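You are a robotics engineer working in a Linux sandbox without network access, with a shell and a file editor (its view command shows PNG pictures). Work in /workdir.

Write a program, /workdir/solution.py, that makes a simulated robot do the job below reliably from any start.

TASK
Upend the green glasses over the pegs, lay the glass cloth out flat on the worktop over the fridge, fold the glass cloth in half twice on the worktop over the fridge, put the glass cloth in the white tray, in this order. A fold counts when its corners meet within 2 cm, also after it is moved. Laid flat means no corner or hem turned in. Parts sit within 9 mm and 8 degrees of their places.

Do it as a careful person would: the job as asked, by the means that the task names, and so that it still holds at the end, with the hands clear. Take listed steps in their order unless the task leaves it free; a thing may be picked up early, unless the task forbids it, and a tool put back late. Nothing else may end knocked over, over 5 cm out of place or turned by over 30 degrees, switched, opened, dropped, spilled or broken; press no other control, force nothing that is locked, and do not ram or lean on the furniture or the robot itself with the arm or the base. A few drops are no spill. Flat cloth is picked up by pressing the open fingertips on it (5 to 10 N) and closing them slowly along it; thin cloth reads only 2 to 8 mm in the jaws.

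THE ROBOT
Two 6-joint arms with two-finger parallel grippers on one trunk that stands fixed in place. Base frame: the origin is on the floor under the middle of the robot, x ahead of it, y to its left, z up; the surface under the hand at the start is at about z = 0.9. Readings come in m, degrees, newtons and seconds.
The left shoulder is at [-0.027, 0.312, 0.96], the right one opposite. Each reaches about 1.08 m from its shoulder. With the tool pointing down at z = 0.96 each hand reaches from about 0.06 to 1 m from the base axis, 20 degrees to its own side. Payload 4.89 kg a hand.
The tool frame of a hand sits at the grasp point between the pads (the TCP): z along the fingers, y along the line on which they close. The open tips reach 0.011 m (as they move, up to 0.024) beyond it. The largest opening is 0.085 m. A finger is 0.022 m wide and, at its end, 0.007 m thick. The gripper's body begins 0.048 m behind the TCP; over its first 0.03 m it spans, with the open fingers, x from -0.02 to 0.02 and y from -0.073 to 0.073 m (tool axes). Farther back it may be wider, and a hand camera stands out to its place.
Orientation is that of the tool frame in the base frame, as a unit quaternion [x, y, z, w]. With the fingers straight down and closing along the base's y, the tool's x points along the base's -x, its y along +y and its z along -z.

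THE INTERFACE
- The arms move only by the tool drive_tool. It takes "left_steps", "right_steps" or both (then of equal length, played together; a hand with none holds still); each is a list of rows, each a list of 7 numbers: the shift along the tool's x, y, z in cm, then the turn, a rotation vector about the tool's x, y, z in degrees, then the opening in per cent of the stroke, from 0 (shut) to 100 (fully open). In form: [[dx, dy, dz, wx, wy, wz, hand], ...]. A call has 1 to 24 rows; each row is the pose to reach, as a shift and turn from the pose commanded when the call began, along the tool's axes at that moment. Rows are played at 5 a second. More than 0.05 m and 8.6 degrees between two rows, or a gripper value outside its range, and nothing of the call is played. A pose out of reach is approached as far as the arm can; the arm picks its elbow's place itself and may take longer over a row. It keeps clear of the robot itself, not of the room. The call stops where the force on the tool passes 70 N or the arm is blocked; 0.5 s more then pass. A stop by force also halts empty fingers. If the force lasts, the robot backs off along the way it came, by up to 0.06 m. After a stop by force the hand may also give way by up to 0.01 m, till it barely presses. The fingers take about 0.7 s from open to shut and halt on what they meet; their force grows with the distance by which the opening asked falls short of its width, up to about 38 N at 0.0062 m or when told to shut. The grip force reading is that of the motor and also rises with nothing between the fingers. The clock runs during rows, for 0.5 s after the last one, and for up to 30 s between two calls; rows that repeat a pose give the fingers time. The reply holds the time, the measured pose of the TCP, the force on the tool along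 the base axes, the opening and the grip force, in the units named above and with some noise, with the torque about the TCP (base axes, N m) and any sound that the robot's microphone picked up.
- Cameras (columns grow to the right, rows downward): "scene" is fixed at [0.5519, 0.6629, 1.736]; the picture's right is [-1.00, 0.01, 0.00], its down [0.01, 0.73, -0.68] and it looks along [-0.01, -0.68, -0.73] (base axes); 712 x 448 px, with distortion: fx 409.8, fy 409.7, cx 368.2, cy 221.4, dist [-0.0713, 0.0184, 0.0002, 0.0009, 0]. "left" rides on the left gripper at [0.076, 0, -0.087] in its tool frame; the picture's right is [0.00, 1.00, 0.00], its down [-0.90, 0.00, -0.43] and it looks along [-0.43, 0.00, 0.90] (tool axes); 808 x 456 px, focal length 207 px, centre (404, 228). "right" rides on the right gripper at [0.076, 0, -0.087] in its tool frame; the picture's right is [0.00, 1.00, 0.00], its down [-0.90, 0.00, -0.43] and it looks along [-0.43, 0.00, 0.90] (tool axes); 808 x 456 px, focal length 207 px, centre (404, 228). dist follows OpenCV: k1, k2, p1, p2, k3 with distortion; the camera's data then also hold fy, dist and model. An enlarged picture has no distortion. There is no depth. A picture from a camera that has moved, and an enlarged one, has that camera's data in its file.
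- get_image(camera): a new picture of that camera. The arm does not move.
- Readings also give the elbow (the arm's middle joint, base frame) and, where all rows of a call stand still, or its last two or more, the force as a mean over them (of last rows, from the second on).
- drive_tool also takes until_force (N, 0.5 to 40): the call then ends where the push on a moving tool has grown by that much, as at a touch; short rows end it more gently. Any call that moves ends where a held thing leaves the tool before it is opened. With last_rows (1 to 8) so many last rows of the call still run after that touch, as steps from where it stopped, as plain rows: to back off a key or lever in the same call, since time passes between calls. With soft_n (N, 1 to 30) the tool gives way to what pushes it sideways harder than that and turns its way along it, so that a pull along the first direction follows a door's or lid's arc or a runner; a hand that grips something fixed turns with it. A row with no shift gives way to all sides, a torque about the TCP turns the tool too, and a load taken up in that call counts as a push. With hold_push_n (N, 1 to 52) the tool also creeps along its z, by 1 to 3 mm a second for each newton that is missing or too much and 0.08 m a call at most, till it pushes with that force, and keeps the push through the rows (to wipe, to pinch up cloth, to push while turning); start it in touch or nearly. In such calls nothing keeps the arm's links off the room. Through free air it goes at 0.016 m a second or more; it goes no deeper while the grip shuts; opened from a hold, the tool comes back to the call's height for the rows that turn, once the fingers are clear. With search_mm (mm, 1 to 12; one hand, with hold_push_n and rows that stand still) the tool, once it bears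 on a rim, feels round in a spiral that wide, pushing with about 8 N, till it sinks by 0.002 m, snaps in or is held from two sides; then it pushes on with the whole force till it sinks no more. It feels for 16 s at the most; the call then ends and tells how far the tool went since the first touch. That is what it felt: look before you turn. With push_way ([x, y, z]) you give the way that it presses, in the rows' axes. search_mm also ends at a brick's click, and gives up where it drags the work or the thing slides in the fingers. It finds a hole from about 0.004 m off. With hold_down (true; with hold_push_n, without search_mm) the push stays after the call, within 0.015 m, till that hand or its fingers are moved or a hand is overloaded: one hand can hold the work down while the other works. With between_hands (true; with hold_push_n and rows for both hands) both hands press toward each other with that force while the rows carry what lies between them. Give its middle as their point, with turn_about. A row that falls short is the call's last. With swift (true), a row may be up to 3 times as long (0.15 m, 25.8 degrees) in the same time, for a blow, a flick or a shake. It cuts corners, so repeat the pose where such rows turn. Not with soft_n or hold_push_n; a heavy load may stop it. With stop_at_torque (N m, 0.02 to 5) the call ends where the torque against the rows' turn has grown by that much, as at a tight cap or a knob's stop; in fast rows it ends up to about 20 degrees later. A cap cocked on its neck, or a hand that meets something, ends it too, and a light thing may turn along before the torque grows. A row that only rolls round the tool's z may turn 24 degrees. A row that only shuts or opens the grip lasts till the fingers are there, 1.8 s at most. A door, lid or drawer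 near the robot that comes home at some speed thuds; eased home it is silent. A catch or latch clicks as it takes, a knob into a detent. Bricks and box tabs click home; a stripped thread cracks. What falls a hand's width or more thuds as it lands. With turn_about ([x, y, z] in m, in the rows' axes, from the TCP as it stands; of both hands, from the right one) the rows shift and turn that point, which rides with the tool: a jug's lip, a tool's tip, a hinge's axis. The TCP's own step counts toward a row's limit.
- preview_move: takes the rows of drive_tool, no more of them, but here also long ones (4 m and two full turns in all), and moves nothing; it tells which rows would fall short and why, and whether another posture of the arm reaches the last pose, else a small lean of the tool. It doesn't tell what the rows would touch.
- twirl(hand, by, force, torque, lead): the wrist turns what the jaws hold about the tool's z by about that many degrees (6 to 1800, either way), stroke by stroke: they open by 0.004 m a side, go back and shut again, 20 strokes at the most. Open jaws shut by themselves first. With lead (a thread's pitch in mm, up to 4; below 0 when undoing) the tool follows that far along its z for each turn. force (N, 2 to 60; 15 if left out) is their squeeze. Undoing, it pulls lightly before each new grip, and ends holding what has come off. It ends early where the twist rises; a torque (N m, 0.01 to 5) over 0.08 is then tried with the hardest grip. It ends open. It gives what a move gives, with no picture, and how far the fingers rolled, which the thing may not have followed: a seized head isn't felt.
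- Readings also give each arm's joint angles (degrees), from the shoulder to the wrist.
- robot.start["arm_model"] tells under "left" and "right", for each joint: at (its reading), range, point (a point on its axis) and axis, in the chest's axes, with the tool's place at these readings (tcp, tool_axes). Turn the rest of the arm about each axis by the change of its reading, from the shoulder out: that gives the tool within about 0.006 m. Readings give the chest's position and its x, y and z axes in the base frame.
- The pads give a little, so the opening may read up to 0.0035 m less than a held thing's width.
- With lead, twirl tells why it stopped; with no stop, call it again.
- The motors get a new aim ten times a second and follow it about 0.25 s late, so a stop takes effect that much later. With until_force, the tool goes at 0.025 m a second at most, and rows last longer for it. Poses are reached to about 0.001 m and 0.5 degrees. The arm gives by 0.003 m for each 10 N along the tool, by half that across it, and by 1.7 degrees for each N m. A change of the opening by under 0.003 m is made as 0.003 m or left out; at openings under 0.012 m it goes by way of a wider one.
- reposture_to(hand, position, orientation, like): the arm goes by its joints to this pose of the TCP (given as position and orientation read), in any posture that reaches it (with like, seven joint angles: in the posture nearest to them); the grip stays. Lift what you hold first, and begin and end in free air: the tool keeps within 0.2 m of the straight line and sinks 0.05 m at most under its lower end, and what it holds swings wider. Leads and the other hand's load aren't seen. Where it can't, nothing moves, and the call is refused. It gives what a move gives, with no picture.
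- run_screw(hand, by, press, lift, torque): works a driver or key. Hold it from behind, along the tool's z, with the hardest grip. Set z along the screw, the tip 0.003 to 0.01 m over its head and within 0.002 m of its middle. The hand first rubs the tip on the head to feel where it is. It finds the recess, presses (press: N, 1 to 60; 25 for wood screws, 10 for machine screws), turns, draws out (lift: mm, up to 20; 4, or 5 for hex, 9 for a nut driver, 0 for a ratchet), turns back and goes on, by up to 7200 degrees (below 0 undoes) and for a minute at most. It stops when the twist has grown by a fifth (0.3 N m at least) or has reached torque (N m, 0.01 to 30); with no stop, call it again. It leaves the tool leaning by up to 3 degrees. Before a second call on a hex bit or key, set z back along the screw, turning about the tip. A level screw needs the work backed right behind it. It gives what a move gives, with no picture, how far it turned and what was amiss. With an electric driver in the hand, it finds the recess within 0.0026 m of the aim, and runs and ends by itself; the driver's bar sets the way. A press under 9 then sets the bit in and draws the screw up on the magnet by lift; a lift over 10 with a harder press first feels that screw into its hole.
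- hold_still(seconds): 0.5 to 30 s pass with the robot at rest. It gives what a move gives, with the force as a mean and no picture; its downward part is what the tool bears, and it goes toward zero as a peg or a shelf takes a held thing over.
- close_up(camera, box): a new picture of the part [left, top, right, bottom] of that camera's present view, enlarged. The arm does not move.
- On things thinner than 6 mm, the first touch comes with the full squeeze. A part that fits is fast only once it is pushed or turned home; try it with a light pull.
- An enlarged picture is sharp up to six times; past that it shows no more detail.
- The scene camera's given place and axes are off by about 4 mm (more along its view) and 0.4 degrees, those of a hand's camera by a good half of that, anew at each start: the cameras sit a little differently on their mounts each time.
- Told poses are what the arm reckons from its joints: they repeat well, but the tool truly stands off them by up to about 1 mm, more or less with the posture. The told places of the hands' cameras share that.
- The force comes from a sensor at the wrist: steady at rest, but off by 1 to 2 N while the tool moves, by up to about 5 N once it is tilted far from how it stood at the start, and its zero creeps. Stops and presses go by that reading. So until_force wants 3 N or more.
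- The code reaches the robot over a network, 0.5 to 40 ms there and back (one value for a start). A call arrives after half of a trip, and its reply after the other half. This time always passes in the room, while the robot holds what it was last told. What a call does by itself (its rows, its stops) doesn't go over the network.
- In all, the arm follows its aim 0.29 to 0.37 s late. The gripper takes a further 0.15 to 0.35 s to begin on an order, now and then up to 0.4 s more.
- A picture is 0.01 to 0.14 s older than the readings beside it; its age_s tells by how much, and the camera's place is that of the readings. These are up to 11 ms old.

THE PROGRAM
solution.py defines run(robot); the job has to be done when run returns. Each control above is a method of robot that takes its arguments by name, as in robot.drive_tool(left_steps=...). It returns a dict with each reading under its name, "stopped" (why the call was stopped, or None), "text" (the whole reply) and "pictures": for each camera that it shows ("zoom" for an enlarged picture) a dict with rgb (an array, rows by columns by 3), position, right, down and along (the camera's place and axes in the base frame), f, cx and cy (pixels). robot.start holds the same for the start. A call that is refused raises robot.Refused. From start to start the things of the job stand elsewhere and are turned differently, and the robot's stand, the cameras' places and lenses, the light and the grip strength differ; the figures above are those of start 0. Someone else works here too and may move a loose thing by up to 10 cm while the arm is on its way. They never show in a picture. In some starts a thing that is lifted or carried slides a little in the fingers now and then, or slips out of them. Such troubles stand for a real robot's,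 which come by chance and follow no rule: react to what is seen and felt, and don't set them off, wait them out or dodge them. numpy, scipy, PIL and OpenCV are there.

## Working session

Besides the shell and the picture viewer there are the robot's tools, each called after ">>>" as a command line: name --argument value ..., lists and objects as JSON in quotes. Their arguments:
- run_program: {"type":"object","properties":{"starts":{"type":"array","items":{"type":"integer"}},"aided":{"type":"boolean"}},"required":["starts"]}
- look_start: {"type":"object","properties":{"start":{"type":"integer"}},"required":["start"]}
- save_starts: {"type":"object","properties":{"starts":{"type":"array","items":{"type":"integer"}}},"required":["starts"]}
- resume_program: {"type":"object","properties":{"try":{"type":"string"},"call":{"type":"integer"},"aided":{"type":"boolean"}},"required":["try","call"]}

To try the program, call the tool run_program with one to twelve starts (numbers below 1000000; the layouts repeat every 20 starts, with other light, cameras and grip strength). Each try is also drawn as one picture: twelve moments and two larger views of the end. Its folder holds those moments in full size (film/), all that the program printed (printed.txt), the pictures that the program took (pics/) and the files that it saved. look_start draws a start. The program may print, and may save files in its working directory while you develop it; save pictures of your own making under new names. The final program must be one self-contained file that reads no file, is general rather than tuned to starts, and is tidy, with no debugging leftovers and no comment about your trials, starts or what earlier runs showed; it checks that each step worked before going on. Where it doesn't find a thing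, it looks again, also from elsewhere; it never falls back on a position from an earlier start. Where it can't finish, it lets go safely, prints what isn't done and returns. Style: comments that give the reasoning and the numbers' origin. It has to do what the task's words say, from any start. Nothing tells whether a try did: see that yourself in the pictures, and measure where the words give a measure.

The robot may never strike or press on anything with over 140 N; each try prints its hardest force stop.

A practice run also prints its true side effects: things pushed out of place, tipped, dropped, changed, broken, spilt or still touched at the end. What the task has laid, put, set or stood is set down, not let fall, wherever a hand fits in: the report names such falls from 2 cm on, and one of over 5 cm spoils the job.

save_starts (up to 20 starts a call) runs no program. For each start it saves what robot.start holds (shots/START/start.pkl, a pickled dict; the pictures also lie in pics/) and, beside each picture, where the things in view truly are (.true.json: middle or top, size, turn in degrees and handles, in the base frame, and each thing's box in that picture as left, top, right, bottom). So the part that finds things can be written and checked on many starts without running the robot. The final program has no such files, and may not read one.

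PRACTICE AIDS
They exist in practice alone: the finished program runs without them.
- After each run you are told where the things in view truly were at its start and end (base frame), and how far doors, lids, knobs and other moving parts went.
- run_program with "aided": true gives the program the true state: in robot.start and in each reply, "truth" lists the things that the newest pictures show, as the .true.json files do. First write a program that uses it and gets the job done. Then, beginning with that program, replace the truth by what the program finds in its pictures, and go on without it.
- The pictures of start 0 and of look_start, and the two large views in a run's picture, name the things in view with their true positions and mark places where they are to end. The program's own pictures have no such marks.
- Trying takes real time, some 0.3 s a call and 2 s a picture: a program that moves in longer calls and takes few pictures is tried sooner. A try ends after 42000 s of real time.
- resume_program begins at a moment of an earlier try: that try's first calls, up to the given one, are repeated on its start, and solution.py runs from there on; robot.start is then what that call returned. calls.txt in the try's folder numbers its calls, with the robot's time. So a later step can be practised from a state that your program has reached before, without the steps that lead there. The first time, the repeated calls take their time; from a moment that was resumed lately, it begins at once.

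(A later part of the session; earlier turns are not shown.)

```bash
cd /workdir && cat src/a_core.py src/b_room.py
```

```text
import functools
import itertools
import math

import cv2
import numpy as np
from scipy import ndimage, optimize
from scipy.spatial.transform import Rotation

SIDES = ("left", "right")
X, Y, Z = np.eye(3)
STROKE = 0.085
RING = np.array([(math.cos(a), math.sin(a)) for a in np.radians(np.arange(0, 360, 10))])


class Trouble(Exception):
    """A step that did not work."""


def unit(v):
    v = np.asarray(v, float)
    return v / (np.linalg.norm(v) + 1e-12)


def norm(v):
    return float(np.linalg.norm(v))


def at(xy, z):
    return np.array([xy[0], xy[1], z], float)


def heading(degrees):
    return np.array([math.cos(math.radians(degrees)), math.sin(math.radians(degrees)), 0.0])


def bearing(v):
    return math.degrees(math.atan2(v[1], v[0]))


def wrapped(degrees):
    return (degrees + 180) % 360 - 180


def spin(axis, degrees):
    return Rotation.from_rotvec(unit(axis) * math.radians(degrees)).as_matrix()


def down(yaw=0.0, lean=0.0):
    """Tool axes with the fingers down, their tips leaning by `lean` toward the heading `yaw`.

    The jaws close level and across that heading; the camera is on the side away from it.
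    """
    return spin(Z, yaw) @ spin(Y, -lean) @ np.diag([-1.0, 1.0, -1.0])


def turned(R, v):
    return np.einsum("...ij,...j->...i", R, v)


class Pose:
    """A place p and axes R (columns x, y, z), or a stack of them."""

    def __init__(self, p, R):
        self.p, self.R = np.array(p, float), np.array(R, float)

    def __matmul__(self, other):
        return Pose(self.p + turned(self.R, other.p), self.R @ other.R)

    def __getitem__(self, index):
        return Pose(self.p[index], self.R[index])

    def inverse(self):
        return Pose(-self.R.T @ self.p, self.R.T)

    def shifted(self, by):
        return Pose(self.p + by, self.R)

    def back(self, by):
        return Pose(self.p - by * self.R[..., 2], self.R)

    def turn_to(self, other):
        return Rotation.from_matrix(np.swapaxes(self.R, -1, -2) @ other.R).as_rotvec()

    def toward(self, other, share):
        turn = Rotation.from_rotvec(self.turn_to(other) * share).as_matrix()
        return Pose(self.p + share * (other.p - self.p), self.R @ turn)


def stack(poses):
    return Pose([pose.p for pose in poses], [pose.R for pose in poses])


def tip(opening):
    """How far the fingertips reach beyond the TCP: they swing on 57 mm links, 11 mm open, 24 mm shut."""
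    return math.sqrt(0.057 ** 2 - (opening / 2 - 0.0055) ** 2) - 0.0324


def fingertips_at(place, R, opening=0.0):
    """The pose of the TCP that puts the middle between the fingertips there."""
    return Pose(place - tip(opening) * R[:, 2], R)


def hand_balls(opening):
    """Balls (x, y, z, radius; tool axes) that cover a hand, after its outline in the other hand's camera."""
    end, half = tip(opening), opening / 2
    balls = [(0, 0, z, 0.042) for z in (-0.125, -0.16, -0.2, -0.24, -0.27)]          # body and wrist
    balls += [(0.083, 0, -0.1, 0.022), (0.055, 0, -0.113, 0.012)]                     # camera on its stalk
    for s in (-1, 1):
        balls += [(x, s * (half + 0.0065), end - z, 0.0075) for x in (-0.0045, 0.0045)
                  for z in (0.006, 0.016, 0.026, 0.036)]                              # finger
        balls += [(x, s * (half + 0.003), end - 0.046, 0.01) for x in (-0.01, 0.01)]  # inner link
        knuckle, root = np.array([0, s * (half + 0.02), end - 0.05]), np.array([0, s * 0.06, end - 0.093])
        balls += [(*(knuckle + t * (root - knuckle)), 0.014) for t in (0, 0.33, 0.67, 1)]
        balls += [(0, s * 0.015, -0.068, 0.024), (0, s * 0.02, -0.09, 0.025)]         # palm
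        balls += [(-0.043, s * 0.006, -0.097, 0.019)]                                 # box at the back
    return np.array(balls)


class Arm:
    """Kinematics of one arm, from the model that the robot tells; all of it works on stacks."""

    def __init__(self, model, chest):
        self.used = [i for i, axis in enumerate(model["axis"]) if norm(axis) > 0.5]
        self.zero = np.radians(model["at"])[self.used]
        self.limits = np.radians(model["range"])[self.used]
        self.axes = np.array([unit(chest.R @ model["axis"][i]) for i in self.used])
        self.points = np.array([chest.p + chest.R @ model["point"][i] for i in self.used])
        tool_axes = Rotation.from_matrix(np.array(model["tool_axes"]).T).as_matrix()
        self.tool = chest @ Pose(model["tcp"], tool_axes)

    def forward(self, q):
        """The tool's pose, and each joint's point and axis, at the joint angles q (n by 6)."""
        link = Pose(np.zeros((len(q), 3)), np.tile(np.eye(3), (len(q), 1, 1)))
        points, axes = [], []
        for point, axis, angle in zip(self.points, self.axes, (q - self.zero).T):
            points.append(link.p + link.R @ point)
            axes.append(link.R @ axis)
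            R = link.R @ Rotation.from_rotvec(angle[:, None] * axis).as_matrix()
            link = Pose(points[-1] - R @ point, R)
        return link @ self.tool, np.stack(points, 1), np.stack(axes, 1)

    def solve(self, pose, q):
        """Joint angles for the poses, by Newton's method from the nearby angles q, and which are sound.

        Sound means reached, 8 degrees inside the joints' ranges, and 15 degrees off the straight
        elbow and the straight wrist, where the arm would have to whip round.
        """
        for _ in range(12):
            tool, points, axes = self.forward(q)
            error = np.c_[pose.p - tool.p, turned(tool.R, tool.turn_to(pose))]
            reached = np.abs(error).max(1) < 5e-4
            if reached.all():
                break
            Jt = np.concatenate([np.cross(axes, tool.p[:, None] - points), axes], 2)
            step = turned(Jt, np.linalg.solve(np.swapaxes(Jt, 1, 2) @ Jt + 1e-5 * np.eye(6), error[..., None])[..., 0])
            q = q + step * np.minimum(1.0, 0.4 / (np.abs(step).max(1, keepdims=True) + 1e-9))
        inside = np.minimum(q - self.limits[:, 0], self.limits[:, 1] - q).min(1) > math.radians(8)
        bent = (q[:, 2] > math.radians(15)) & (np.abs(np.sin(q[:, 4])) > math.sin(math.radians(15)))
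        return q, reached & inside & bent

    def balls(self, q, opening):
        """Middles (n by m by 3) and radii of balls that cover the hand, the wrist and the forearm."""
        tool, points, _ = self.forward(q)
        hand = hand_balls(opening)
        elbow, wrist, side_wrist = points[:, 2], points[:, 3], points[:, 4]
        arm = [elbow + t * (wrist - elbow) for t in (0, 0.33, 0.67, 1)] + [(wrist + side_wrist) / 2, side_wrist]
        middles = tool.p[:, None] + np.einsum("nij,mj->nmi", tool.R, hand[:, :3])
        return np.concatenate([middles, np.stack(arm, 1)], 1), np.r_[hand[:, 3], 0.075, 0.05, 0.05, 0.06, 0.055, 0.06]

    def trace(self, legs, q, opening, steps=6):
        """Follow straight legs from the angles q: whether each way is sound, its end angles and its balls."""
        count = len(legs[-1].p)
        q = np.tile(q, (count, 1)) if q.ndim == 1 else q
        here, sound, swept = self.forward(q)[0], np.ones(count, bool), []
        for goal in legs:
            for share in np.arange(1, steps + 1) / steps:
                q, good = self.solve(here.toward(goal, share), q)
                sound &= good
                swept.append(self.balls(q, opening))
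            here = goal
        return sound, q, (np.concatenate([m for m, _ in swept], 1), np.concatenate([r for _, r in swept]))


class Picture:
    """A picture with its camera: from the room to pixels and back."""

    def __init__(self, data):
        self.rgb = np.ascontiguousarray(data["rgb"])
        self.p = np.array(data["position"], float)
        self.R = np.array([unit(data[k]) for k in ("right", "down", "along")]).T
        self.K = np.array([[data["f"], 0, data["cx"]], [0, data.get("fy", data["f"]), data["cy"]], [0, 0, 1.0]])
        self.dist = np.array(data.get("dist", np.zeros(5)), float)
        self.hidden = np.zeros(self.rgb.shape[:2], bool)

    def tones(self):
        """Brightness, yellowness and redness as logarithms, so that shadows leave the last two alone."""
        red, green, blue = np.log(cv2.GaussianBlur(self.rgb.astype(np.float32), (0, 0), 0.8) + 4).transpose(2, 0, 1)
        return green, green - blue, red - green

    def hide(self, middles, radii):
        """Mark what lies behind these balls."""
        mask = self.hidden.astype(np.uint8)
        for middle, radius in zip(middles, radii):
            ray = middle - self.p
            side = unit(np.cross(ray, self.R[:, 0]))
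            rim = middle + radius * (RING[:, :1] * side + RING[:, 1:] * unit(np.cross(ray, side)))
            if ((rim - self.p) @ self.R[:, 2]).min() > 0.005:
                cv2.fillConvexPoly(mask, np.round(self.pixels(rim)).astype(np.int32), 1)
        self.hidden = mask > 0

    def pixels(self, points):
        c = (np.asarray(points, float) - self.p) @ self.R
        depth = np.maximum(c[..., 2], 1e-3)
        x, y = c[..., 0] / depth, c[..., 1] / depth
        if self.dist.any():
            k1, k2, p1, p2, k3 = self.dist[:5]
            r2 = np.minimum(x * x + y * y, 2.0)
            k = 1 + r2 * (k1 + r2 * (k2 + r2 * k3))
            x, y = x * k + 2 * p1 * x * y + p2 * (r2 + 2 * x * x), y * k + p1 * (r2 + 2 * y * y) + 2 * p2 * x * y
        return np.stack([x * self.K[0, 0] + self.K[0, 2], y * self.K[1, 1] + self.K[1, 2]], -1)

    def sample(self, image, xy, z):
        """A picture-sized image at a raster of places on the level z; NaN where they are not seen."""
        pixels = self.pixels(np.concatenate([xy, np.full(xy.shape[:2] + (1,), z)], -1)).astype(np.float32)
        image = np.where(self.hidden, np.nan, image).astype(np.float32)
        return cv2.remap(image, pixels[..., 0], pixels[..., 1], cv2.INTER_LINEAR, borderValue=np.nan)

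    def rays(self, pixels):
        flat = cv2.undistortPoints(np.asarray(pixels, float).reshape(-1, 1, 2), self.K, self.dist).reshape(-1, 2)
        return np.c_[flat, np.ones(len(flat))] @ self.R.T

    def on_level(self, pixels, z):
        rays = self.rays(pixels)
        return self.p + rays * ((z - self.p[2]) / rays[:, 2:])


class Body:
    """The robot's controls in terms of poses in the base frame."""

    def __init__(self, robot):
        self.robot = robot
        self.last = robot.start
        chest = Pose(robot.start["chest position"], np.array(robot.start["chest axes"]).T)
        self.arms = {s: Arm(robot.start["arm_model"][s], chest) for s in SIDES}
        self.aim = {s: self.pose(s) for s in SIDES}
        self.opening = {s: min(STROKE, self.width(s)) for s in SIDES}

    def pose(self, side):
        return Pose(self.last[side + "_position"], Rotation.from_quat(self.last[side + "_orientation"]).as_matrix())

    def fingertips(self, side):
        return self.pose(side).back(-tip(min(STROKE, self.width(side)))).p

    def joints(self, side):
        return np.radians(self.last[side + "_joint angles"])[self.arms[side].used]

    def width(self, side):
        return self.last[side + "_width"]

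    def force(self, side):
        return np.array(self.last[side + "_contact_force"])

    def note(self, reply):
        self.last = {**self.last, **reply}
        return reply

    def rows(self, side, track):
        origin = self.aim[side]
        return [[*map(float, 100 * origin.R.T @ (pose.p - origin.p)), *map(float, np.degrees(origin.turn_to(pose))),
                 float(np.clip(100 * opening / STROKE, 0, 100))] for pose, opening in track]

    def play(self, tracks, **options):
        """Play rows of (pose, opening) for one or both hands; tells why it stopped, or None."""
        count = max(len(t) for t in tracks.values())
        for first in range(0, count, 24):
            rows, ends = {}, {}
            for side, track in tracks.items():
                part = [track[min(i, len(track) - 1)] for i in range(first, min(first + 24, count))]
                rows[side + "_steps"], ends[side] = self.rows(side, part), part[-1]
            reply = self.note(self.robot.drive_tool(**rows, **options))
            stopped = reply["stopped"]
            for side, (pose, opening) in ends.items():
                now = self.pose(side)
                # A loaded arm gives by a few millimetres; more than this means that it fell short.
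                short = norm(now.p - pose.p) > 0.012 or norm(now.turn_to(pose)) > math.radians(4)
                if short and not options:
                    stopped = stopped or "the %s hand fell short" % side
                self.opening[side] = opening
                self.aim[side] = now if stopped or options else pose
            if stopped:
                return stopped
        return None

    def tracks(self, ways, step=0.04, turn=7.5, settle=1):
        """Rows along straight legs through the given poses, the hands keeping pace leg by leg."""
        tracks = {s: [] for s in ways}
        here = {s: self.aim[s] for s in ways}
        for leg in range(max(len(w) for w in ways.values())):
            goal = {s: w[min(leg, len(w) - 1)] for s, w in ways.items()}
            n = max(max(norm(goal[s].p - here[s].p) / step, math.degrees(norm(here[s].turn_to(goal[s]))) / turn)
                    for s in ways)
            n = max(1, math.ceil(n))
            for s in ways:
                tracks[s] += [(here[s].toward(goal[s], (i + 1) / n), self.opening[s]) for i in range(n)]
            here = goal
        return {s: t + t[-1:] * settle for s, t in tracks.items()}

    def go(self, step=0.04, turn=7.5, **ways):
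        """A move that has to run to its end. It goes on when something drops from a hand: the caller checks its hold."""
        tracks = self.tracks({s: w if isinstance(w, list) else [w] for s, w in ways.items()}, step, turn)
        for _ in range(3):
            stopped = self.play(tracks)
            if not stopped:
                return
            if "left the tool" not in stopped:
                break
            off = [[norm(pose.p - self.aim[s].p) + 0.3 * norm(pose.turn_to(self.aim[s])) for pose, _ in track]
                   for s, track in tracks.items()]
            tracks = {s: track[np.sum(off, 0).argmin():] for s, track in tracks.items()}
        raise Trouble(stopped)

    def in_reach(self, ways, opening):
        """The robot's own verdict on these ways; it also knows how near it lets its arms come to each other."""
        rows = {side + "_steps": self.rows(side, [(pose, opening) for pose in way]) for side, way in ways.items()}
        try:
            return "every row is in reach" in self.robot.preview_move(**rows)["text"]
        except self.robot.Refused:
            return False

    def room(self, ways, opening, posts):
        """The least gap between the arms, and from them to the walls and posts, on these ways; -1 if out of reach."""
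        count, swept = max(map(len, ways.values())), []
        for side in SIDES:
            way = ways.get(side, [self.aim[side]])
            legs = [stack([way[min(i, len(way) - 1)]]) for i in range(count)]
            sound, _, (middles, radii) = self.arms[side].trace(legs, self.joints(side), opening, steps=4)
            if not sound[0]:
                return -1.0
            swept.append((middles.reshape(4 * count, -1, 3), radii.reshape(4 * count, -1)))
        (left, left_radii), (right, right_radii) = swept
        between = np.linalg.norm(left[:, :, None] - right[:, None], axis=-1) - left_radii[..., None] - right_radii[:, None]
        return min([between.min()] + [wall_gap(balls).min() for balls in swept]
                   + [post_gap(balls, np.array(post), post[2]).min() for balls in swept for post in posts])

    def jaws(self, rows=3, **openings):
        return self.play({s: [(self.aim[s], w)] * rows for s, w in openings.items()})

    def look(self, side, box=None):
        """A picture from a hand's camera, enlarged if a box is given, with the hands masked out."""
        if box is None:
            data = self.note(self.robot.get_image(camera=side))["pictures"][side]
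        else:
            data = self.note(self.robot.close_up(camera=side, box=[int(v) for v in box]))["pictures"]["zoom"]
        picture = Picture(data)
        for hand_side in SIDES:
            hand, balls = self.pose(hand_side), hand_balls(min(STROKE, self.width(hand_side)))
            picture.hide(hand.p + balls[:, :3] @ hand.R.T, balls[:, 3] + 0.006)
        return picture

    def look_at(self, side, xy):
        """A picture enlarged four times round a place on the worktop."""
        whole = self.look(side)
        half = np.array(whole.rgb.shape[1::-1]) / 8
        middle = np.clip(whole.pixels(at(xy, TABLE)), half, 7 * half)
        return self.look(side, [*(middle - half), *(middle + half)])
# The fixed kitchen, measured in the hand cameras' pictures.
TABLE = 0.9
FRONT_EDGE, BACK_WALL, SIDE_WALL = 0.298, 1.08, -0.60

# The things' sizes, measured the same way.
GLASS_RADIUS, RIM_RADIUS, GLASS_HEIGHT = 0.024, 0.0232, 0.14
BOARD_TOP, PEG_TOP, TRAY_TOP = TABLE + 0.016, TABLE + 0.095, TABLE + 0.03
BOARD, TRAY = (0.36, 0.08, BOARD_TOP, TABLE), (0.265, 0.2, TRAY_TOP, TABLE + 0.007)
PEG_STEPS = 0.07 * np.arange(-2, 3)

# 17 mm below a glass's end the pads lie on it in full and the links above them still clear it.
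GRIP_DEPTH = 0.017
# At this height a held glass clears the glasses on the pegs by 2 cm.
CARRY = BOARD_TOP + 2 * GLASS_HEIGHT - GRIP_DEPTH + 0.02
HUB = np.array([0.55, -0.15, CARRY])
TAKE_OPENING, LEAVE_OPENING = 0.074, 0.06


def wall_gap(balls):
    """For each way, the least gap between its balls and the two walls."""
    middles, radii = balls
    return (np.minimum(middles[..., 1] - SIDE_WALL, BACK_WALL - middles[..., 0]) - radii).min(-1)


def post_gap(balls, xy, top, radius=GLASS_RADIUS):
    """For each way, the least gap between its balls and an upright cylinder on the worktop."""
    middles, radii = balls
    aside = np.maximum(np.linalg.norm(middles[..., :2] - xy[:2], axis=-1) - radius, 0)
    return (np.hypot(aside, np.maximum(middles[..., 2] - top, 0)) - radii).min(-1)


LEANS = 0, 15, 25, 35, 43, 50


class Approaches:
    """All the ways in which the right hand can come down on the top end of an upright glass."""

    def __init__(self, arm, hub_joints, xy, top, opening, leans):
        self.angles = np.array([(yaw, lean) for lean in leans for yaw in range(-150, 151, 10)], float)
        hubs = stack([Pose(HUB, down(0, lean)) for _, lean in self.angles])
        over = stack([Pose(at(xy, CARRY), down(*angles)) for angles in self.angles])
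        on = over.shifted((top - GRIP_DEPTH - CARRY) * Z)
        sound, q, swept = arm.trace([hubs, over, on], hub_joints, opening, steps=3)
        self.balls = arm.balls(q, opening)
        self.room = np.where(sound, wall_gap(swept), -1.0)
        self.gaps = {}

    def best(self, posts):
        """(merit, gap, yaw, lean) of the best way among the posts (x, y, top)."""
        for post in posts:
            if post not in self.gaps:
                self.gaps[post] = post_gap(self.balls, np.array(post), post[2])
        gap = np.min([self.room] + [self.gaps[post] for post in posts], axis=0)
        # A gap of 3 cm is ample; among ample ways the least twisted one wins.
        merit = -np.exp(-np.clip(gap, -0.1, 0.03) / 0.008) - np.abs(self.angles) @ [2e-4, 4e-4]
        i = int(np.argmax(merit))
        return merit[i], gap[i], *self.angles[i]


def plan_order(takes, puts, standing, pegs, others):
    """Which glass to take next and which peg to put it on, so that all later steps keep room too.

    takes and puts hold the Approaches for the posts in standing and pegs; others are there throughout.
    """
    @functools.cache
    def search(glasses, free):
        if not glasses or not free:
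            return 0.0, None
        filled = [pegs[j] for j in range(len(pegs)) if j not in free] + others
        options = []
        for i in glasses:
            posts = [standing[k] for k in glasses - {i}] + filled
            take = takes[i].best(posts)[0]
            options += [(take + puts[j].best(posts)[0] + search(glasses - {i}, free - {j})[0], (i, j)) for j in free]
        return max(options)

    return search(frozenset(range(len(standing))), frozenset(range(len(pegs))))[1]
```

```bash
cd /workdir && cat src/c_sight.py
```

```text
class Map:
    """A level patch of the room as a raster: rows run along x, columns along y."""

    def __init__(self, xs, ys, cell=0.001):
        self.origin, self.cell = np.array([xs[0], ys[0]], float), cell
        self.xy = np.stack(np.meshgrid(np.arange(*xs, cell), np.arange(*ys, cell), indexing="ij"), -1)

    @classmethod
    def around(cls, xy, half, cell=0.001):
        return cls((xy[0] - half, xy[0] + half), (xy[1] - half, xy[1] + half), cell)

    def places(self, cells):
        return self.origin + self.cell * np.asarray(cells, float)

    def disc(self, radius):
        size = 2 * round(radius / self.cell) + 1
        return cv2.getStructuringElement(cv2.MORPH_ELLIPSE, (size, size))


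# The wood's grain reads up to 0.3 in paleness, the cloth in the shade 0.55.
CLOTH_LIKE = 0.44
SAMPLES = Map((FRONT_EDGE + 0.02, 0.98), (-0.56, 0.38), 0.005).xy


def against_wood(picture):
    """How much yellower and how much redder than the bare worktop each pixel is, whatever the light's colour."""
    yellow, red = [picture.sample(tone, SAMPLES, TABLE) for tone in picture.tones[1:]]
    # The wood is the reddest large surface; the cloth may cover more than half of what is seen.
    wood = red >= np.nanpercentile(red, 65) if np.isfinite(red).any() else np.ones(red.shape, bool)
    return picture.tones[1] - np.median(yellow[wood]), picture.tones[2] - np.median(red[wood])


def paleness(picture):
    """0 on the wood and about 1 on the cloth and the tray, which are 0.25 less yellow."""
    return against_wood(picture)[0] / -0.25


def clothness(picture):
    """Paleness without the lamps' sheen, which adds white to the wood's yellow where the cloth covers it up."""
    pale, light = paleness(picture), np.exp(2.2 * picture.tones[0])
    seen = picture.sample(pale, SAMPLES, TABLE)
    white = np.median(seen[seen > 0.75]) if (seen > 0.75).any() else 1.0
    yellow = (light * (1 - np.exp(2.2 * 0.25 * (pale - white)))).astype(np.float32)
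    # The sheen is up to 0.1 rad across; round it the wood shows how much yellow the light gives there.
    window = np.ones((int(0.2 * picture.K[0, 0]) | 1,) * 2, np.uint8)
    wood = np.maximum(cv2.dilate(cv2.GaussianBlur(yellow, (0, 0), 3), window), 0.3 * light)
    return np.where(yellow > 0.55 * wood, 0, pale)


def greenness(picture):
    """0 on the wood, the cloth and the wall; 1 where green glass adds 0.2 of yellow over red."""
    yellow, red = against_wood(picture)
    return (yellow - red) / 0.2


class Box:
    """Where a box-shaped thing stands. `size` is its length, its width and the levels of its top and its widest part's foot."""

    def __init__(self, size, x, y, yaw):
        self.size, self.middle, self.yaw = size, np.array([x, y], float), yaw
        self.axes = np.array([heading(yaw)[:2], heading(yaw + 90)[:2]])

    def covers(self, xy, margin):
        return (np.abs((xy - self.middle) @ self.axes.T) < np.array(self.size[:2]) / 2 + margin).all(-1)

    def peg(self, index):
        return self.middle + PEG_STEPS[index] * self.axes[0]

    def contrast(self, views):
        """The mean step across its outline in the views (picture, image that is 1 on the thing), side by side."""
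        steps = []
        for axis, sign in itertools.product((0, 1), (1, -1)):
            out, half = sign * self.axes[axis], self.size[axis] / 2
            edge = self.middle + half * out + np.linspace(-0.42, 0.42, 24)[:, None] * self.size[1 - axis] * self.axes[1 - axis]
            probes = edge + np.array([-0.005, -0.003, -0.001, 0.001, 0.003, 0.005])[:, None, None] * out
            for picture, image in views:
                faces_camera = (picture.p[:2] - self.middle) @ out > half
                seen = picture.sample(image, probes, self.size[3 if faces_camera else 2])
                steps.append(np.nan_to_num(seen[:3].mean(0) - seen[3:].mean(0)).mean())
        return float(np.mean(steps))


def find_box(views, size, area, yaws, known):
    """The box whose outline stands out best. One that is `known` stays unless another place fits clearly better."""
    with np.errstate(invalid="ignore"):
        layers = np.array([picture.sample(image, area.xy, size[2]) for picture, image in views])
        plan = np.nan_to_num(np.nansum(layers - 0.5, 0) / np.isfinite(layers).sum(0)).astype(np.float32)
    patch, options = Map.around((0, 0), 0.2, area.cell).xy + area.cell / 2, []
    for yaw in yaws:
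        inner, outline, outer = [Box(size, 0, 0, yaw).covers(patch, margin) for margin in (-0.016, 0, 0.016)]
        fit = cv2.filter2D(plan, -1, (2.0 * outline - inner - outer).astype(np.float32), borderType=cv2.BORDER_CONSTANT)
        options.append((fit.max(), *area.places(np.unravel_index(fit.argmax(), fit.shape)), yaw))
    start = np.array(max(options)[1:])
    best = optimize.minimize(lambda place: -Box(size, *place).contrast(views), start, method="Nelder-Mead",
                             options={"initial_simplex": start + np.eye(4, 3) * (0.004, 0.004, 1.5), "maxfev": 120})
    found = Box(size, *best.x)
    if known is not None and (-best.fun < max(0.2, 2 * known.contrast(views)) or norm(found.middle - known.middle) < 0.012):
        return known
    return found if -best.fun > 0.2 else None


def find_board(pictures, known=None):
    """The peg board is 0.09 yellower than the worktop; what lies behind glass tells nothing."""
    views = []
    for picture in pictures:
        yellow, red = against_wood(picture)
        views.append((picture, np.where(red < -0.1, np.nan, np.clip(yellow / 0.09, 0, 1))))
    return find_box(views, BOARD, Map((0.55, 1.06), (-0.6, 0.15), 0.004), range(-130, -49, 4), known)


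def find_tray(pictures, known=None):
    views = [(picture, np.clip(paleness(picture), 0, 1)) for picture in pictures]
    return find_box(views, TRAY, Map((FRONT_EDGE, 0.85), (SIDE_WALL, -0.15), 0.004), range(-32, 33, 4), known)


def rims(picture, area):
    """How well a glass's rim fits at each place: a thin dark ring, 0.14 m over the worktop."""
    dark = np.minimum(cv2.morphologyEx(picture.tones[0], cv2.MORPH_BLACKHAT, np.ones((7, 7), np.uint8)) / 0.12, 1)
    dark = np.nan_to_num(picture.sample(dark, area.xy, TABLE + GLASS_HEIGHT))
    # The camera's place is only known to a few millimetres, which makes the ring up to 1 mm larger or smaller.
    on = [ring_mean(dark, radius - 0.0007, radius + 0.0007) for radius in RIM_RADIUS + np.arange(-0.0015, 0.0016, 0.0005)]
    return np.max(on, 0) - (ring_mean(dark, 0.016, 0.0195) + ring_mean(dark, 0.027, 0.03)) / 2


def ring_mean(plan, inner, outer):
    """The mean over a ring round each place of a millimetre raster."""
    radius = np.hypot(*np.mgrid[-30:31, -30:31]) / 1000
    ring = ((radius >= inner) & (radius < outer)).astype(np.float32)
    return cv2.filter2D(plan, -1, ring / ring.sum(), borderType=cv2.BORDER_CONSTANT)


def find_glasses(pictures, board):
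    """Where glasses stand off the board: rims with green inside."""
    area, found = Map((0.4, 0.9), (SIDE_WALL, 0.15)), []
    for picture in pictures:
        fit = rims(picture, area)
        green = np.nan_to_num(picture.sample(np.clip(greenness(picture), 0, 2), area.xy, TABLE + GLASS_HEIGHT))
        for cell in np.argwhere((fit > 0.5) & (ring_mean(green, 0, RIM_RADIUS) > 0.4) & (fit == ndimage.maximum_filter(fit, 31))):
            if not board.covers(area.places(cell), 0.012):
                found.append((fit[tuple(cell)], area.places(cell)))
    glasses = []
    for fit, xy in sorted(found, key=lambda item: -item[0]):
        if all(norm(xy - other) > 2 * GLASS_RADIUS - 0.004 for other in glasses):
            glasses.append(xy)
    return glasses


def seen_bare(pictures, peg):
    """Whether the pictures show this peg, and none of them shows green glass over it."""
    greens = [picture.sample(greenness(picture), peg + 0.01 * RING[None], level)
              for picture in pictures for level in (BOARD_TOP + 0.03, PEG_TOP - 0.01)]
    return sum(np.isfinite(green).all() for green in greens) >= 2 and not any((green > 1).mean() > 0.3 for green in greens)


def find_rim(picture, xy):
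    """The middle of a rim within 12 mm of this place, or None."""
    area = Map.around(xy, 0.045)
    fit = np.where(np.linalg.norm(area.xy - xy, axis=-1) < 0.012, rims(picture, area), 0)
    return area.places(np.unravel_index(fit.argmax(), fit.shape)) if fit.max() > 0.38 else None


def outline_of(mask, area):
    """The outline of a mask's largest patch, anticlockwise from above, in metres."""
    contours = cv2.findContours(mask.astype(np.uint8), cv2.RETR_EXTERNAL, cv2.CHAIN_APPROX_NONE)[0]
    if not contours:
        return None
    points = area.places(max(contours, key=cv2.contourArea)[:, 0, ::-1])
    return points if cv2.contourArea(points.astype(np.float32), True) > 0 else points[::-1]


def line_through(points):
    along_x, along_y, x, y = cv2.fitLine(points.astype(np.float32), cv2.DIST_L1, 0, 1e-4, 1e-3).ravel()
    return np.array([x, y], float), np.array([along_x, along_y], float)


def cross(a, b):
    return a[..., 0] * b[..., 1] - a[..., 1] * b[..., 0]


class Corner:
    """A corner's tip and the heading into it; its first edge lies clockwise of the second, by `angle`.

    `free` is how far both edges run straight, which tells how much of it lies open.
    """

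    def __init__(self, tip_xy, inward, angle=90.0, long_first=None, free=0.0):
        self.p, self.heading, self.angle = np.array(tip_xy[:2], float), inward, angle
        self.long_first, self.free, self.inward = long_first, free, heading(inward)[:2]

    def edge(self, first):
        return self.heading + (-0.5 if first else 0.5) * self.angle

    def moved(self, tip_xy):
        return Corner(tip_xy, self.heading, self.angle, self.long_first, self.free)


def true_corner(outline, index, pictures):
    """The cloth's own corner at this point of its outline, or None where folds make the bend.

    The red lines are 40 mm apart. One runs along each long edge, and the first cross line lies 20 mm
    from the short edge: so the lines tell an own corner, and which of its edges is the long one.
    """
    point, reach = outline[index], np.arange(7, 36)
    lines = [line_through(outline[(index + s * reach) % len(outline)]) for s in (1, -1)]
    u, v = [way * np.sign(way @ (on - point)) for on, way in lines]
    angle = math.degrees(math.atan2(cross(u, v), u @ v))
    if not 62 < angle < 118:
        return None
    meet = lines[0][0] + u * cross(lines[1][0] - lines[0][0], v) / cross(u, v)
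    if norm(meet - point) > 0.011:
        return None
    steps = np.arange(0.006, 0.05, 0.001)
    patch = meet + steps[:, None, None] * u + steps[None, :, None] * v
    for picture in sorted(pictures, key=lambda picture: norm(picture.p[:2] - point)):
        red = picture.sample(picture.tones[2], patch, TABLE + 0.002)
        if np.isnan(red).any():
            continue
        # Along each edge: how much redder it gets about 20 mm from the corner than about 40 mm from it.
        first, second = [np.mean(band[np.abs(steps - 0.02) < 0.007].max(0) - band[np.abs(steps - 0.04) < 0.007].max(0))
                         for band in (red[:, steps < 0.034], red.T[:, steps < 0.034])]
        if first * second < 0 and min(abs(first), abs(second)) > 0.045:
            edges = [outline[(index + s * np.arange(7, 90)) % len(outline)] - meet for s in (1, -1)]
            free = min((edge @ way)[np.cumsum(np.abs(cross(edge, way)) > 0.007) == 0].max(initial=0)
                       for edge, way in zip(edges, (u, v)))
            return Corner((meet + point) / 2, bearing(u + v), angle, bool(first > 0), free)
    return None


class Sheet:
    """The cloth as it lies: its outline, the box round it, and those of its own corners that lie open."""

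    def __init__(self, outline, pictures):
        self.outline, self.pictures = outline, pictures
        self.area = cv2.contourArea(outline.astype(np.float32))
        middle, _, angle = cv2.minAreaRect(outline.astype(np.float32))
        self.middle, self.yaw = np.array(middle, float), (angle + 45) % 90 - 45
        # Anticlockwise: near left, near right, far right, far left.
        self.ends = [Corner(outline[np.argmin(outline @ heading(inward)[:2])], inward)
                     for inward in self.yaw - 45 + 90 * np.arange(4)]
        self.sides = np.array([norm(self.ends[(i + 1) % 4].p - self.ends[i].p) for i in range(4)])
        self.width, self.depth = self.sides[0::2].mean(), self.sides[1::2].mean()
        self.overhangs = (outline[:, 0] < FRONT_EDGE + 0.0105).sum() > 40
        ahead, behind = np.roll(outline, -18, 0) - outline, np.roll(outline, 18, 0) - outline
        bend = np.arctan2(cross(ahead, behind), (ahead * behind).sum(1)) % (2 * math.pi)
        sharp = np.flatnonzero((bend < math.radians(130)) & (bend == ndimage.minimum_filter1d(bend, 41, mode="wrap")))
        self.corners = []
        for corner in filter(None, (true_corner(outline, i, pictures) for i in sharp)):
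            if all(norm(corner.p - known.p) > 0.02 for known in self.corners):
                self.corners.append(corner)

    def near_ends(self):
        return {side: end.p for side, end in zip(SIDES, self.ends)}

    def spurs(self):
        """Where the outline juts out, the farthest from the middle first: these are often corners, though bunched up."""
        ahead, behind = np.roll(self.outline, -50, 0), np.roll(self.outline, 50, 0)
        inward = (ahead + behind) / 2 - self.outline
        jut = np.linalg.norm(inward, axis=1) * np.sign(cross(ahead - self.outline, behind - self.outline))
        jut = ndimage.gaussian_filter1d(jut, 2, mode="wrap")
        peaks = np.flatnonzero((jut > 0.018) & (jut == ndimage.maximum_filter1d(jut, 81, mode="wrap")))
        spurs = [Corner(self.outline[i], bearing(inward[i]), 0.0, free=jut[i]) for i in peaks]
        return sorted(spurs, key=lambda spur: -norm(spur.p - self.middle))

    def core(self):
        """The place on it that is farthest from its rim."""
        mask = np.zeros(WORKTOP.xy.shape[:2], np.uint8)
        cv2.fillPoly(mask, [np.round((self.outline - WORKTOP.origin) / WORKTOP.cell).astype(np.int32)[:, ::-1].copy()], 1)
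        depth = ndimage.distance_transform_edt(mask)
        return WORKTOP.places(np.unravel_index(depth.argmax(), depth.shape))

    def short_diagonal(self):
        """The shorter diagonal's left and right end, and by how much it is the shorter."""
        pairs = [(self.ends[0], self.ends[2]), (self.ends[3], self.ends[1])]
        slant = norm(pairs[1][0].p - pairs[1][1].p) - norm(pairs[0][0].p - pairs[0][1].p)
        return pairs[int(slant < 0)], abs(slant)

    def is_folded(self, layers):
        """It has the size of a half or a quarter: the outline shows no layer that stands out by more than 2 cm."""
        size = np.array([CLOTH_WIDTH / 2, 2 * CLOTH_LENGTH / layers])
        return (np.abs(np.sort(self.sides) - np.repeat(size, 2) + 0.005) < 0.022).all() and 0.9 < self.area / size.prod() < 1.08

    def is_flat(self):
        """All four corners lie open, and no hem is turned in: the outline keeps to their straight joins."""
        corners = np.array([end.p for end in self.ends])
        dents = [cv2.pointPolygonTest(corners.astype(np.float32), tuple(map(float, p)), True) for p in self.outline[::5]]
        print("   dent", round(1000 * max(dents)), round(1000 * min(dents)))  # dev
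        full = np.sort(self.sides) > np.repeat([CLOTH_WIDTH, CLOTH_LENGTH], 2) - 0.028
        return (len(self.corners) == 4 and self.area > 0.925 * CLOTH_LENGTH * CLOTH_WIDTH and full.all() and max(dents) < 0.02
                and (corners > (0.325, -0.235)).all() and (corners < (0.815, 0.355)).all())


def pale_outline(pictures, area, without):
    """The largest pale patch in the first picture; the others fill its blind spots and rule out the lamp's glare."""
    views = [picture.sample(clothness(picture), area.xy, TABLE + 0.002) for picture in pictures]
    pale, possible = views[0], ~without & (area.xy[..., 0] > FRONT_EDGE + 0.009)
    for view in views[1:]:
        possible &= cv2.dilate((~(view < CLOTH_LIKE)).astype(np.uint8), area.disc(0.004)) > 0
        pale = np.where(np.isnan(pale), view, pale)
    mask = cv2.morphologyEx(((pale > CLOTH_LIKE) & possible).astype(np.uint8), cv2.MORPH_CLOSE, area.disc(0.002))
    outline = outline_of(cv2.morphologyEx(mask, cv2.MORPH_OPEN, area.disc(0.002)), area)
    return outline if outline is not None and len(outline) > 100 else None


def steepest_rise(places, lines):
    """Where the rows of `lines` rise most steeply, and by how much in 3 mm, going by the median of what is seen."""
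    profile = np.ma.median(np.ma.masked_invalid(lines), 0).filled(np.nan)
    slope = np.nan_to_num(ndimage.gaussian_filter1d(profile, 2, order=1, mode="nearest"))
    return float(places[slope.argmax()]), 6 * slope.max()


def find_overhang(picture, corner, outward, line):
    """Where a corner that juts over the worktop's edge would lie if it did not droop, and the camera's error along x.

    The worktop's edge is at a known place, which gives that error. The hem itself is hard to tell from the
    floor, so it is reckoned from the red line that runs `line` behind it. None if the edges are not seen.
    """
    xs, outs = FRONT_EDGE + np.arange(-0.03, 0.08, 0.0005), np.arange(-0.07, 0.07, 0.0005)
    places = np.stack(np.meshgrid(xs, corner[1] + outward * outs, indexing="ij"), -1)
    yellow, red = [picture.sample(tone, places, level) for tone, level in zip(picture.tones[1:], (TABLE, TABLE + 0.003))]
    side, border = steepest_rise(outs, yellow[np.abs(xs - FRONT_EDGE - 0.016) < 0.008])
    edge, wood = steepest_rise(xs, yellow[:, outs > min(side + 0.012, 0.06)].T)
    print("   over", round(wood, 2), round(border, 2), round(1000 * side))  # dev
    if min(wood, border) < 0.05 or abs(edge - FRONT_EDGE) > 0.012 or abs(side) > 0.045:
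        return None
    hem, error = corner[0], edge - FRONT_EDGE
    if line:
        near = np.abs(xs - error - hem - line) < 0.019
        profile = np.ma.masked_invalid(red[near][:, np.abs(outs - side + 0.026) < 0.012]).mean(1).filled(0)
        profile = ndimage.gaussian_filter1d(profile - np.median(profile), 3)
        hem = xs[near][profile.argmax()] - error - line if profile.max() > 0.03 else hem
    return np.array([hem, corner[1] + outward * side]), error
```

```bash
cd /workdir && cat src/d_glass.py; cat exp/dev.py
```

```text
# One hand cannot upend a glass between its neighbours and the wall. So the right hand lifts it by its
# top, the left one takes its middle here and rolls it over, and the right one takes it back by its foot.
# At this height the turning glass and both hands pass over any glass that still stands.
MEETING = Pose([0.55, -0.02, 1.125], down(-70, 52))
UPWARD = -MEETING.R[:, 0]
MEETING_AXES = np.array([MEETING.R[:, 1], np.cross(UPWARD, MEETING.R[:, 1]), UPWARD]).T
# From these two places the right hand's camera sees every rim from nearly above, and the whole board.
GLASS_LOOKOUTS = Pose([0.63, -0.19, 1.23], down()), Pose([0.73, -0.41, 1.21], down())
# 10 mm under the glass's width gives the full squeeze, and little to undo if nothing is there.
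GRIP_OPENING = 0.038


def meeting(lean, off=0.0):
    """The right hand at the upper end of the glass whose middle is at the meeting place, or `off` it."""
    return Pose(MEETING.p + UPWARD * (GLASS_HEIGHT / 2 - GRIP_DEPTH + off), MEETING_AXES @ down(0, lean))


def rolled(degrees):
    return Pose(MEETING.p, MEETING.R @ spin(Z, -degrees))


class GlassWork:
    """Upends the glasses over the pegs."""

    def __init__(self, body):
        self.body, self.board, self.lean = body, None, 0.0
        self.filled, self.standing, self.missed = [], [], []
        self.hub_joints = body.arms["right"].solve(stack([Pose(HUB, down())]), body.joints("right")[None])[0][0]

    @functools.cache
    def approaches(self, post, opening, leans=LEANS):
        return Approaches(self.body.arms["right"], self.hub_joints, post, post[2], opening, leans)

    @staticmethod
    def post(xy, level):
        """A glass as (x, y, top), rounded to 4 mm so that the ways worked out for it serve again after the next look."""
        return (*np.round(xy / 0.004) * 0.004, level + GLASS_HEIGHT)

    def upended(self):
        return [self.post(self.board.peg(j), BOARD_TOP) for j in self.filled]

    def holds(self, side):
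        return GRIP_OPENING + 0.003 < self.body.width(side) < 2 * GLASS_RADIUS + 0.006

    def check_hold(self, side):
        if not self.holds(side):
            raise Trouble("the %s hand holds no glass" % side)

    def grip(self, side):
        self.body.jaws(4, **{side: GRIP_OPENING})
        self.check_hold(side)

    def survey(self):
        """Find the board and the upright glasses, and see that those put on the pegs are there."""
        body, pictures = self.body, []
        body.opening["right"] = 0.0
        for lookout in sorted(GLASS_LOOKOUTS, key=lambda lookout: norm(lookout.p - body.aim["right"].p)):
            body.go(right=lookout)
            pictures.append(body.look("right", [144, 0, 664, 294]))
            dev_glass(body, "survey")  # dev
        self.board = find_board(pictures, self.board)
        if self.board is None:
            raise Trouble("the peg board is not in sight")
        self.standing = find_glasses(pictures, self.board)
        self.filled = [j for j in self.filled if not seen_bare(pictures, self.board.peg(j))]
        print("   seen", mm(self.board.middle), round(self.board.yaw, 1), *map(mm, self.standing), self.filled)  # dev

    def take(self, xy, yaw):
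        """Lift a glass by its top, looking twice on the way down in case it has been moved."""
        body, R = self.body, down(yaw, self.lean)
        body.opening["right"] = TAKE_OPENING
        for height in (CARRY, TABLE + GLASS_HEIGHT + 0.05):
            body.go(right=Pose(at(xy, height), R))
            seen = find_rim(body.look("right"), xy)
            dev_glass(body, "hover")  # dev
            # If two surveys in a row find it at the same place, it is the near look that errs.
            if seen is None and all(norm(xy - place) > 0.006 for place in self.missed):
                self.missed.append(xy)
                raise Trouble("the glass is no longer where it stood")
            # From low down a leaning hand sees the rim too flatly to place it better.
            xy = seen if height == CARRY and seen is not None else xy
        on = Pose(at(xy, TABLE + GLASS_HEIGHT - GRIP_DEPTH), R)
        if body.play(body.tracks({"right": [on]}, 0.01), until_force=6):
            raise Trouble("the fingers met something above the glass")
        self.grip("right")
        body.go(right=[on.shifted(0.02 * Z), Pose(at(xy, CARRY), R), Pose(HUB, down(0, self.lean))])
        self.check_hold("right")

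    def turn_over(self, new_lean):
        body, lean = self.body, self.lean
        body.go(right=[meeting(lean, 0.03), meeting(lean)])
        body.go(step=0.025, left=MEETING)
        self.grip("left")
        body.jaws(right=TAKE_OPENING)
        body.go(right=[meeting(lean, 0.09), meeting(new_lean, 0.09)])
        body.go(turn=15, left=[rolled(90), rolled(180)])
        self.check_hold("left")
        body.look("right"); dev_glass(body, "rolled")  # dev
        body.go(step=0.02, right=meeting(new_lean))
        self.grip("right")
        self.lean = new_lean
        body.jaws(left=TAKE_OPENING)
        body.go(left=rolled(180).back(0.12))
        body.go(turn=15, left=[rolled(90).back(0.12), MEETING.back(0.12)])
        body.go(right=meeting(new_lean, 0.03))

    def hover(self, xy, level):
        """Carry the held glass over a place, with the hand turned so that it will have room down there."""
        others = [self.post(place, TABLE) for place in self.standing] + self.upended()
        yaw = self.approaches(self.post(xy, level), LEAVE_OPENING, (self.lean,)).best(others)[2]
        self.body.go(right=Pose(at(xy, CARRY), down(yaw, self.lean)))
        self.check_hold("right")

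    def set_down(self, level):
        """Lower the held glass till it touches; let go only if it then stands on this level."""
        body, over, seat = self.body, self.body.aim["right"], level + GLASS_HEIGHT - GRIP_DEPTH
        touched = body.play(body.tracks({"right": [Pose(at(over.p, seat - 0.03), over.R)]}, 0.005), until_force=5)
        print("   seat", round(1000 * (body.pose("right").p[2] - seat)), body.force("right"), bool(touched))  # dev
        self.check_hold("right")
        # The glass may have slid up to 3 cm in the fingers; a touch above that is a peg's head.
        stands = bool(touched) and body.pose("right").p[2] < seat + 0.03
        if stands:
            body.jaws(right=LEAVE_OPENING)
        body.go(right=over)
        return stands

    def put(self, peg):
        """Set the glass over a peg, looking on the way in case the board has been moved."""
        body = self.body
        for _ in range(4):
            body.go(right=Pose(HUB, down(0, self.lean)))
            board, pictures = self.board, [body.look("right")]
            dev_glass(body, "hub")  # dev
            self.hover(board.peg(peg), BOARD_TOP)
            self.board = find_board(pictures + [body.look("right")], board)
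            dev_glass(body, "over peg")  # dev
            if self.board is board and self.set_down(BOARD_TOP):
                self.filled.append(peg)
                return
        raise Trouble("the glass does not go over its peg")

    def recover(self, xy):
        """After a mishap: get both hands clear, and put a glass that is still held back on the worktop."""
        body = self.body
        body.note(body.robot.hold_still(seconds=0.5))
        held = [side for side in SIDES if body.opening[side] == GRIP_OPENING and self.holds(side)]
        if "right" not in held:
            body.jaws(right=TAKE_OPENING)
            body.go(right=Pose(at(body.aim["right"].p, CARRY), body.aim["right"].R))
        if held == ["left"]:
            body.go(step=0.02, left=[Pose([0.55, 0.25, z], down(110)) for z in (1.1, TABLE + GLASS_RADIUS + 0.002)])
        body.jaws(left=TAKE_OPENING)
        if norm(body.aim["left"].p - MEETING.back(0.12).p) > 0.05:
            body.go(left=body.aim["left"].back(0.12))
        body.go(left=[rolled(90).back(0.12), MEETING.back(0.12)])
        if "right" in held:
            body.go(right=[Pose(at(body.aim["right"].p, CARRY), body.aim["right"].R), Pose(HUB, down(0, self.lean))])
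            self.hover(xy, TABLE)
            if not self.set_down(TABLE):
                raise Trouble("the glass cannot be set down")

    def upend_one(self):
        free = [j for j in range(len(PEG_STEPS)) if j not in self.filled]
        glasses = [self.post(xy, TABLE) for xy in self.standing]
        pegs = [self.post(self.board.peg(j), BOARD_TOP) for j in free]
        takes = [self.approaches(post, TAKE_OPENING) for post in glasses]
        puts = [self.approaches(post, LEAVE_OPENING) for post in pegs]
        i, j = plan_order(takes, puts, glasses, pegs, self.upended())
        others = glasses[:i] + glasses[i + 1:] + self.upended()
        (_, gap, yaw, lean), new_lean = takes[i].best(others), puts[j].best(others)[3]
        print("glass", mm(self.standing[i]), round(gap, 3), yaw, lean, "peg", free[j], np.array(puts[j].best(others)[1:]))  # dev
        xy, self.lean = self.standing.pop(i), lean
        try:
            self.take(xy, yaw)
            self.turn_over(new_lean)
            self.put(free[j])
        except Trouble as trouble:
            say("glass:", str(trouble)[:60])  # dev
            self.recover(xy)

    def upend_all(self):
        body = self.body
        body.opening["left"] = TAKE_OPENING
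        body.go(left=[Pose([0.45, 0.2, 1.22], down(-30, 20)), MEETING.back(0.12)])
        for _ in range(14):
            self.survey()
            if not self.standing or len(self.filled) == len(PEG_STEPS):
                break
            self.upend_one()
        body.go(left=[Pose([0.45, 0.2, 1.22], down(-30, 20)), LOOKOUTS["left"]])


import pickle
np.set_printoptions(precision=3, suppress=True, linewidth=200)
def mm(p): return '('+','.join(f'{v*1000:.0f}' for v in p)+')'
def things(r):
    T=r.get('truth',[]); return T['things'] if isinstance(T,dict) else T
def dev(b,n='',crops=()):
    for s in crops: b.look(s,[264,160,544,318])
    if 'truth' in b.last: b.note(b.robot.get_image(camera='scene'))
    t=[t for t in things(b.last) if t['name']=='glass cloth']
    print(f"{b.last['time']:.0f} {n}",*[f"{s[0].upper()}{mm(b.fingertips(s)-TABLE*Z)}w{b.width(s)*1000:.1f}" for s in SIDES],*(['T',t[0]['lies_open'],*[mm(np.array(c)-TABLE*Z) for c in t[0]['own_corners']],gaps(t[0]['own_corners'])] if t else []))
def gaps(C):
    C=np.array(C); d=lambda i,j: round(1000*norm(C[i]-C[j]))
    return f"G {d(0,3)} {d(1,2)} all {max(d(i,j) for i in range(4) for j in range(i))}" if max(d(0,3),d(1,2))<100 else f"D {d(0,2)} {d(1,3)}"
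def peek(b,S,which=range(4)):
    for e in [S.ends[i] for i in which]:
        s='left' if e.p[1]>.04 else 'right'; u,v=S.pictures[SIDES.index(s)].pixels(at(e.p+.025*e.inward,TABLE))*500/808+SURVEY_BOXES[s][:2]
        u,v=np.clip(u,70,738),np.clip(v,40,416); b.look(s,[u-68,v-38,u+68,v+38])
def dev_sheet(b,S):
    print('   S',round(S.area/.44/.32,3),mm(S.sides),*[f"{mm(c.p)}{c.heading:.0f}{'L' if c.long_first else 'S'}{c.free*1000:.0f}" for c in S.corners]); dev(b,'survey')
def resumed(robot):
    if 'arm_model' not in robot.start:
        s=pickle.load(open('/workdir/shots/0/start.pkl','rb'))
        robot.start={**s,**robot.hold_still(seconds=0.5)}
    b=Body(robot); b.note(robot.get_image(camera='scene')); return b
class FakeTray:
    middle=np.array([.454,-.483]); yaw=-1
    def covers(s,xy,m): return (np.abs(xy[...,0]-.454)<.1325+m)&(np.abs(xy[...,1]+.483)<.1+m)
POSTS0=[(.817,-.118,1.056),(.838,-.186,1.056),(.862,-.252,1.056)]
import json,builtins
LOG=open('log.txt','w'); _tr=open('truth.jsonl','w')
def print(*a): builtins.print(*a,file=LOG,flush=True)
def say(*a): builtins.print(*a,flush=True); print(*a)
def dev_glass(b,n):
    T=things(b.last); _tr.write(json.dumps(dict(n=n,t=b.last['time'],things=[t for t in T if 'juice' in t['name'] or 'peg' in t['name'] or t['name']=='white tray'],L=[b.pose('left').p.tolist(),b.pose('left').R.tolist(),b.width('left')],R=[b.pose('right').p.tolist(),b.pose('right').R.tolist(),b.width('right')]))+'\n'); _tr.flush()
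    s='left' if n=='rolled' else 'right'; P=b.pose(s)
    G=sorted([t for t in T if 'juice' in t['name']],key=lambda t:norm(np.array(t['centre'])-P.p))
    print(f"{b.last['time']:.0f} {n} w {b.width('left')*1000:.0f} {b.width('right')*1000:.0f}",*([mm(P.R.T@(np.array(G[0]['centre'])-P.p)),'tilt',G[0]['tilt']] if G and n!='survey' else []))

import os,re
def start_number(robot):
    m=re.search(r'start(\d+)',os.getcwd()+' '+os.path.realpath('log.txt'))
    if m: return int(m.group(1))
    b=[t for t in things(robot.start) if t['name']=='peg board'][0]['centre']
    B=[[t for c in ('scene','right') for t in json.load(open(f'/workdir/shots/{s}/pics/000_{c}.true.json'))['things'] if t['name']=='peg board'][0]['centre'] for s in range(20)]
    return int(np.linalg.norm(np.array(B)-b,axis=1).argmin())
import traceback
```

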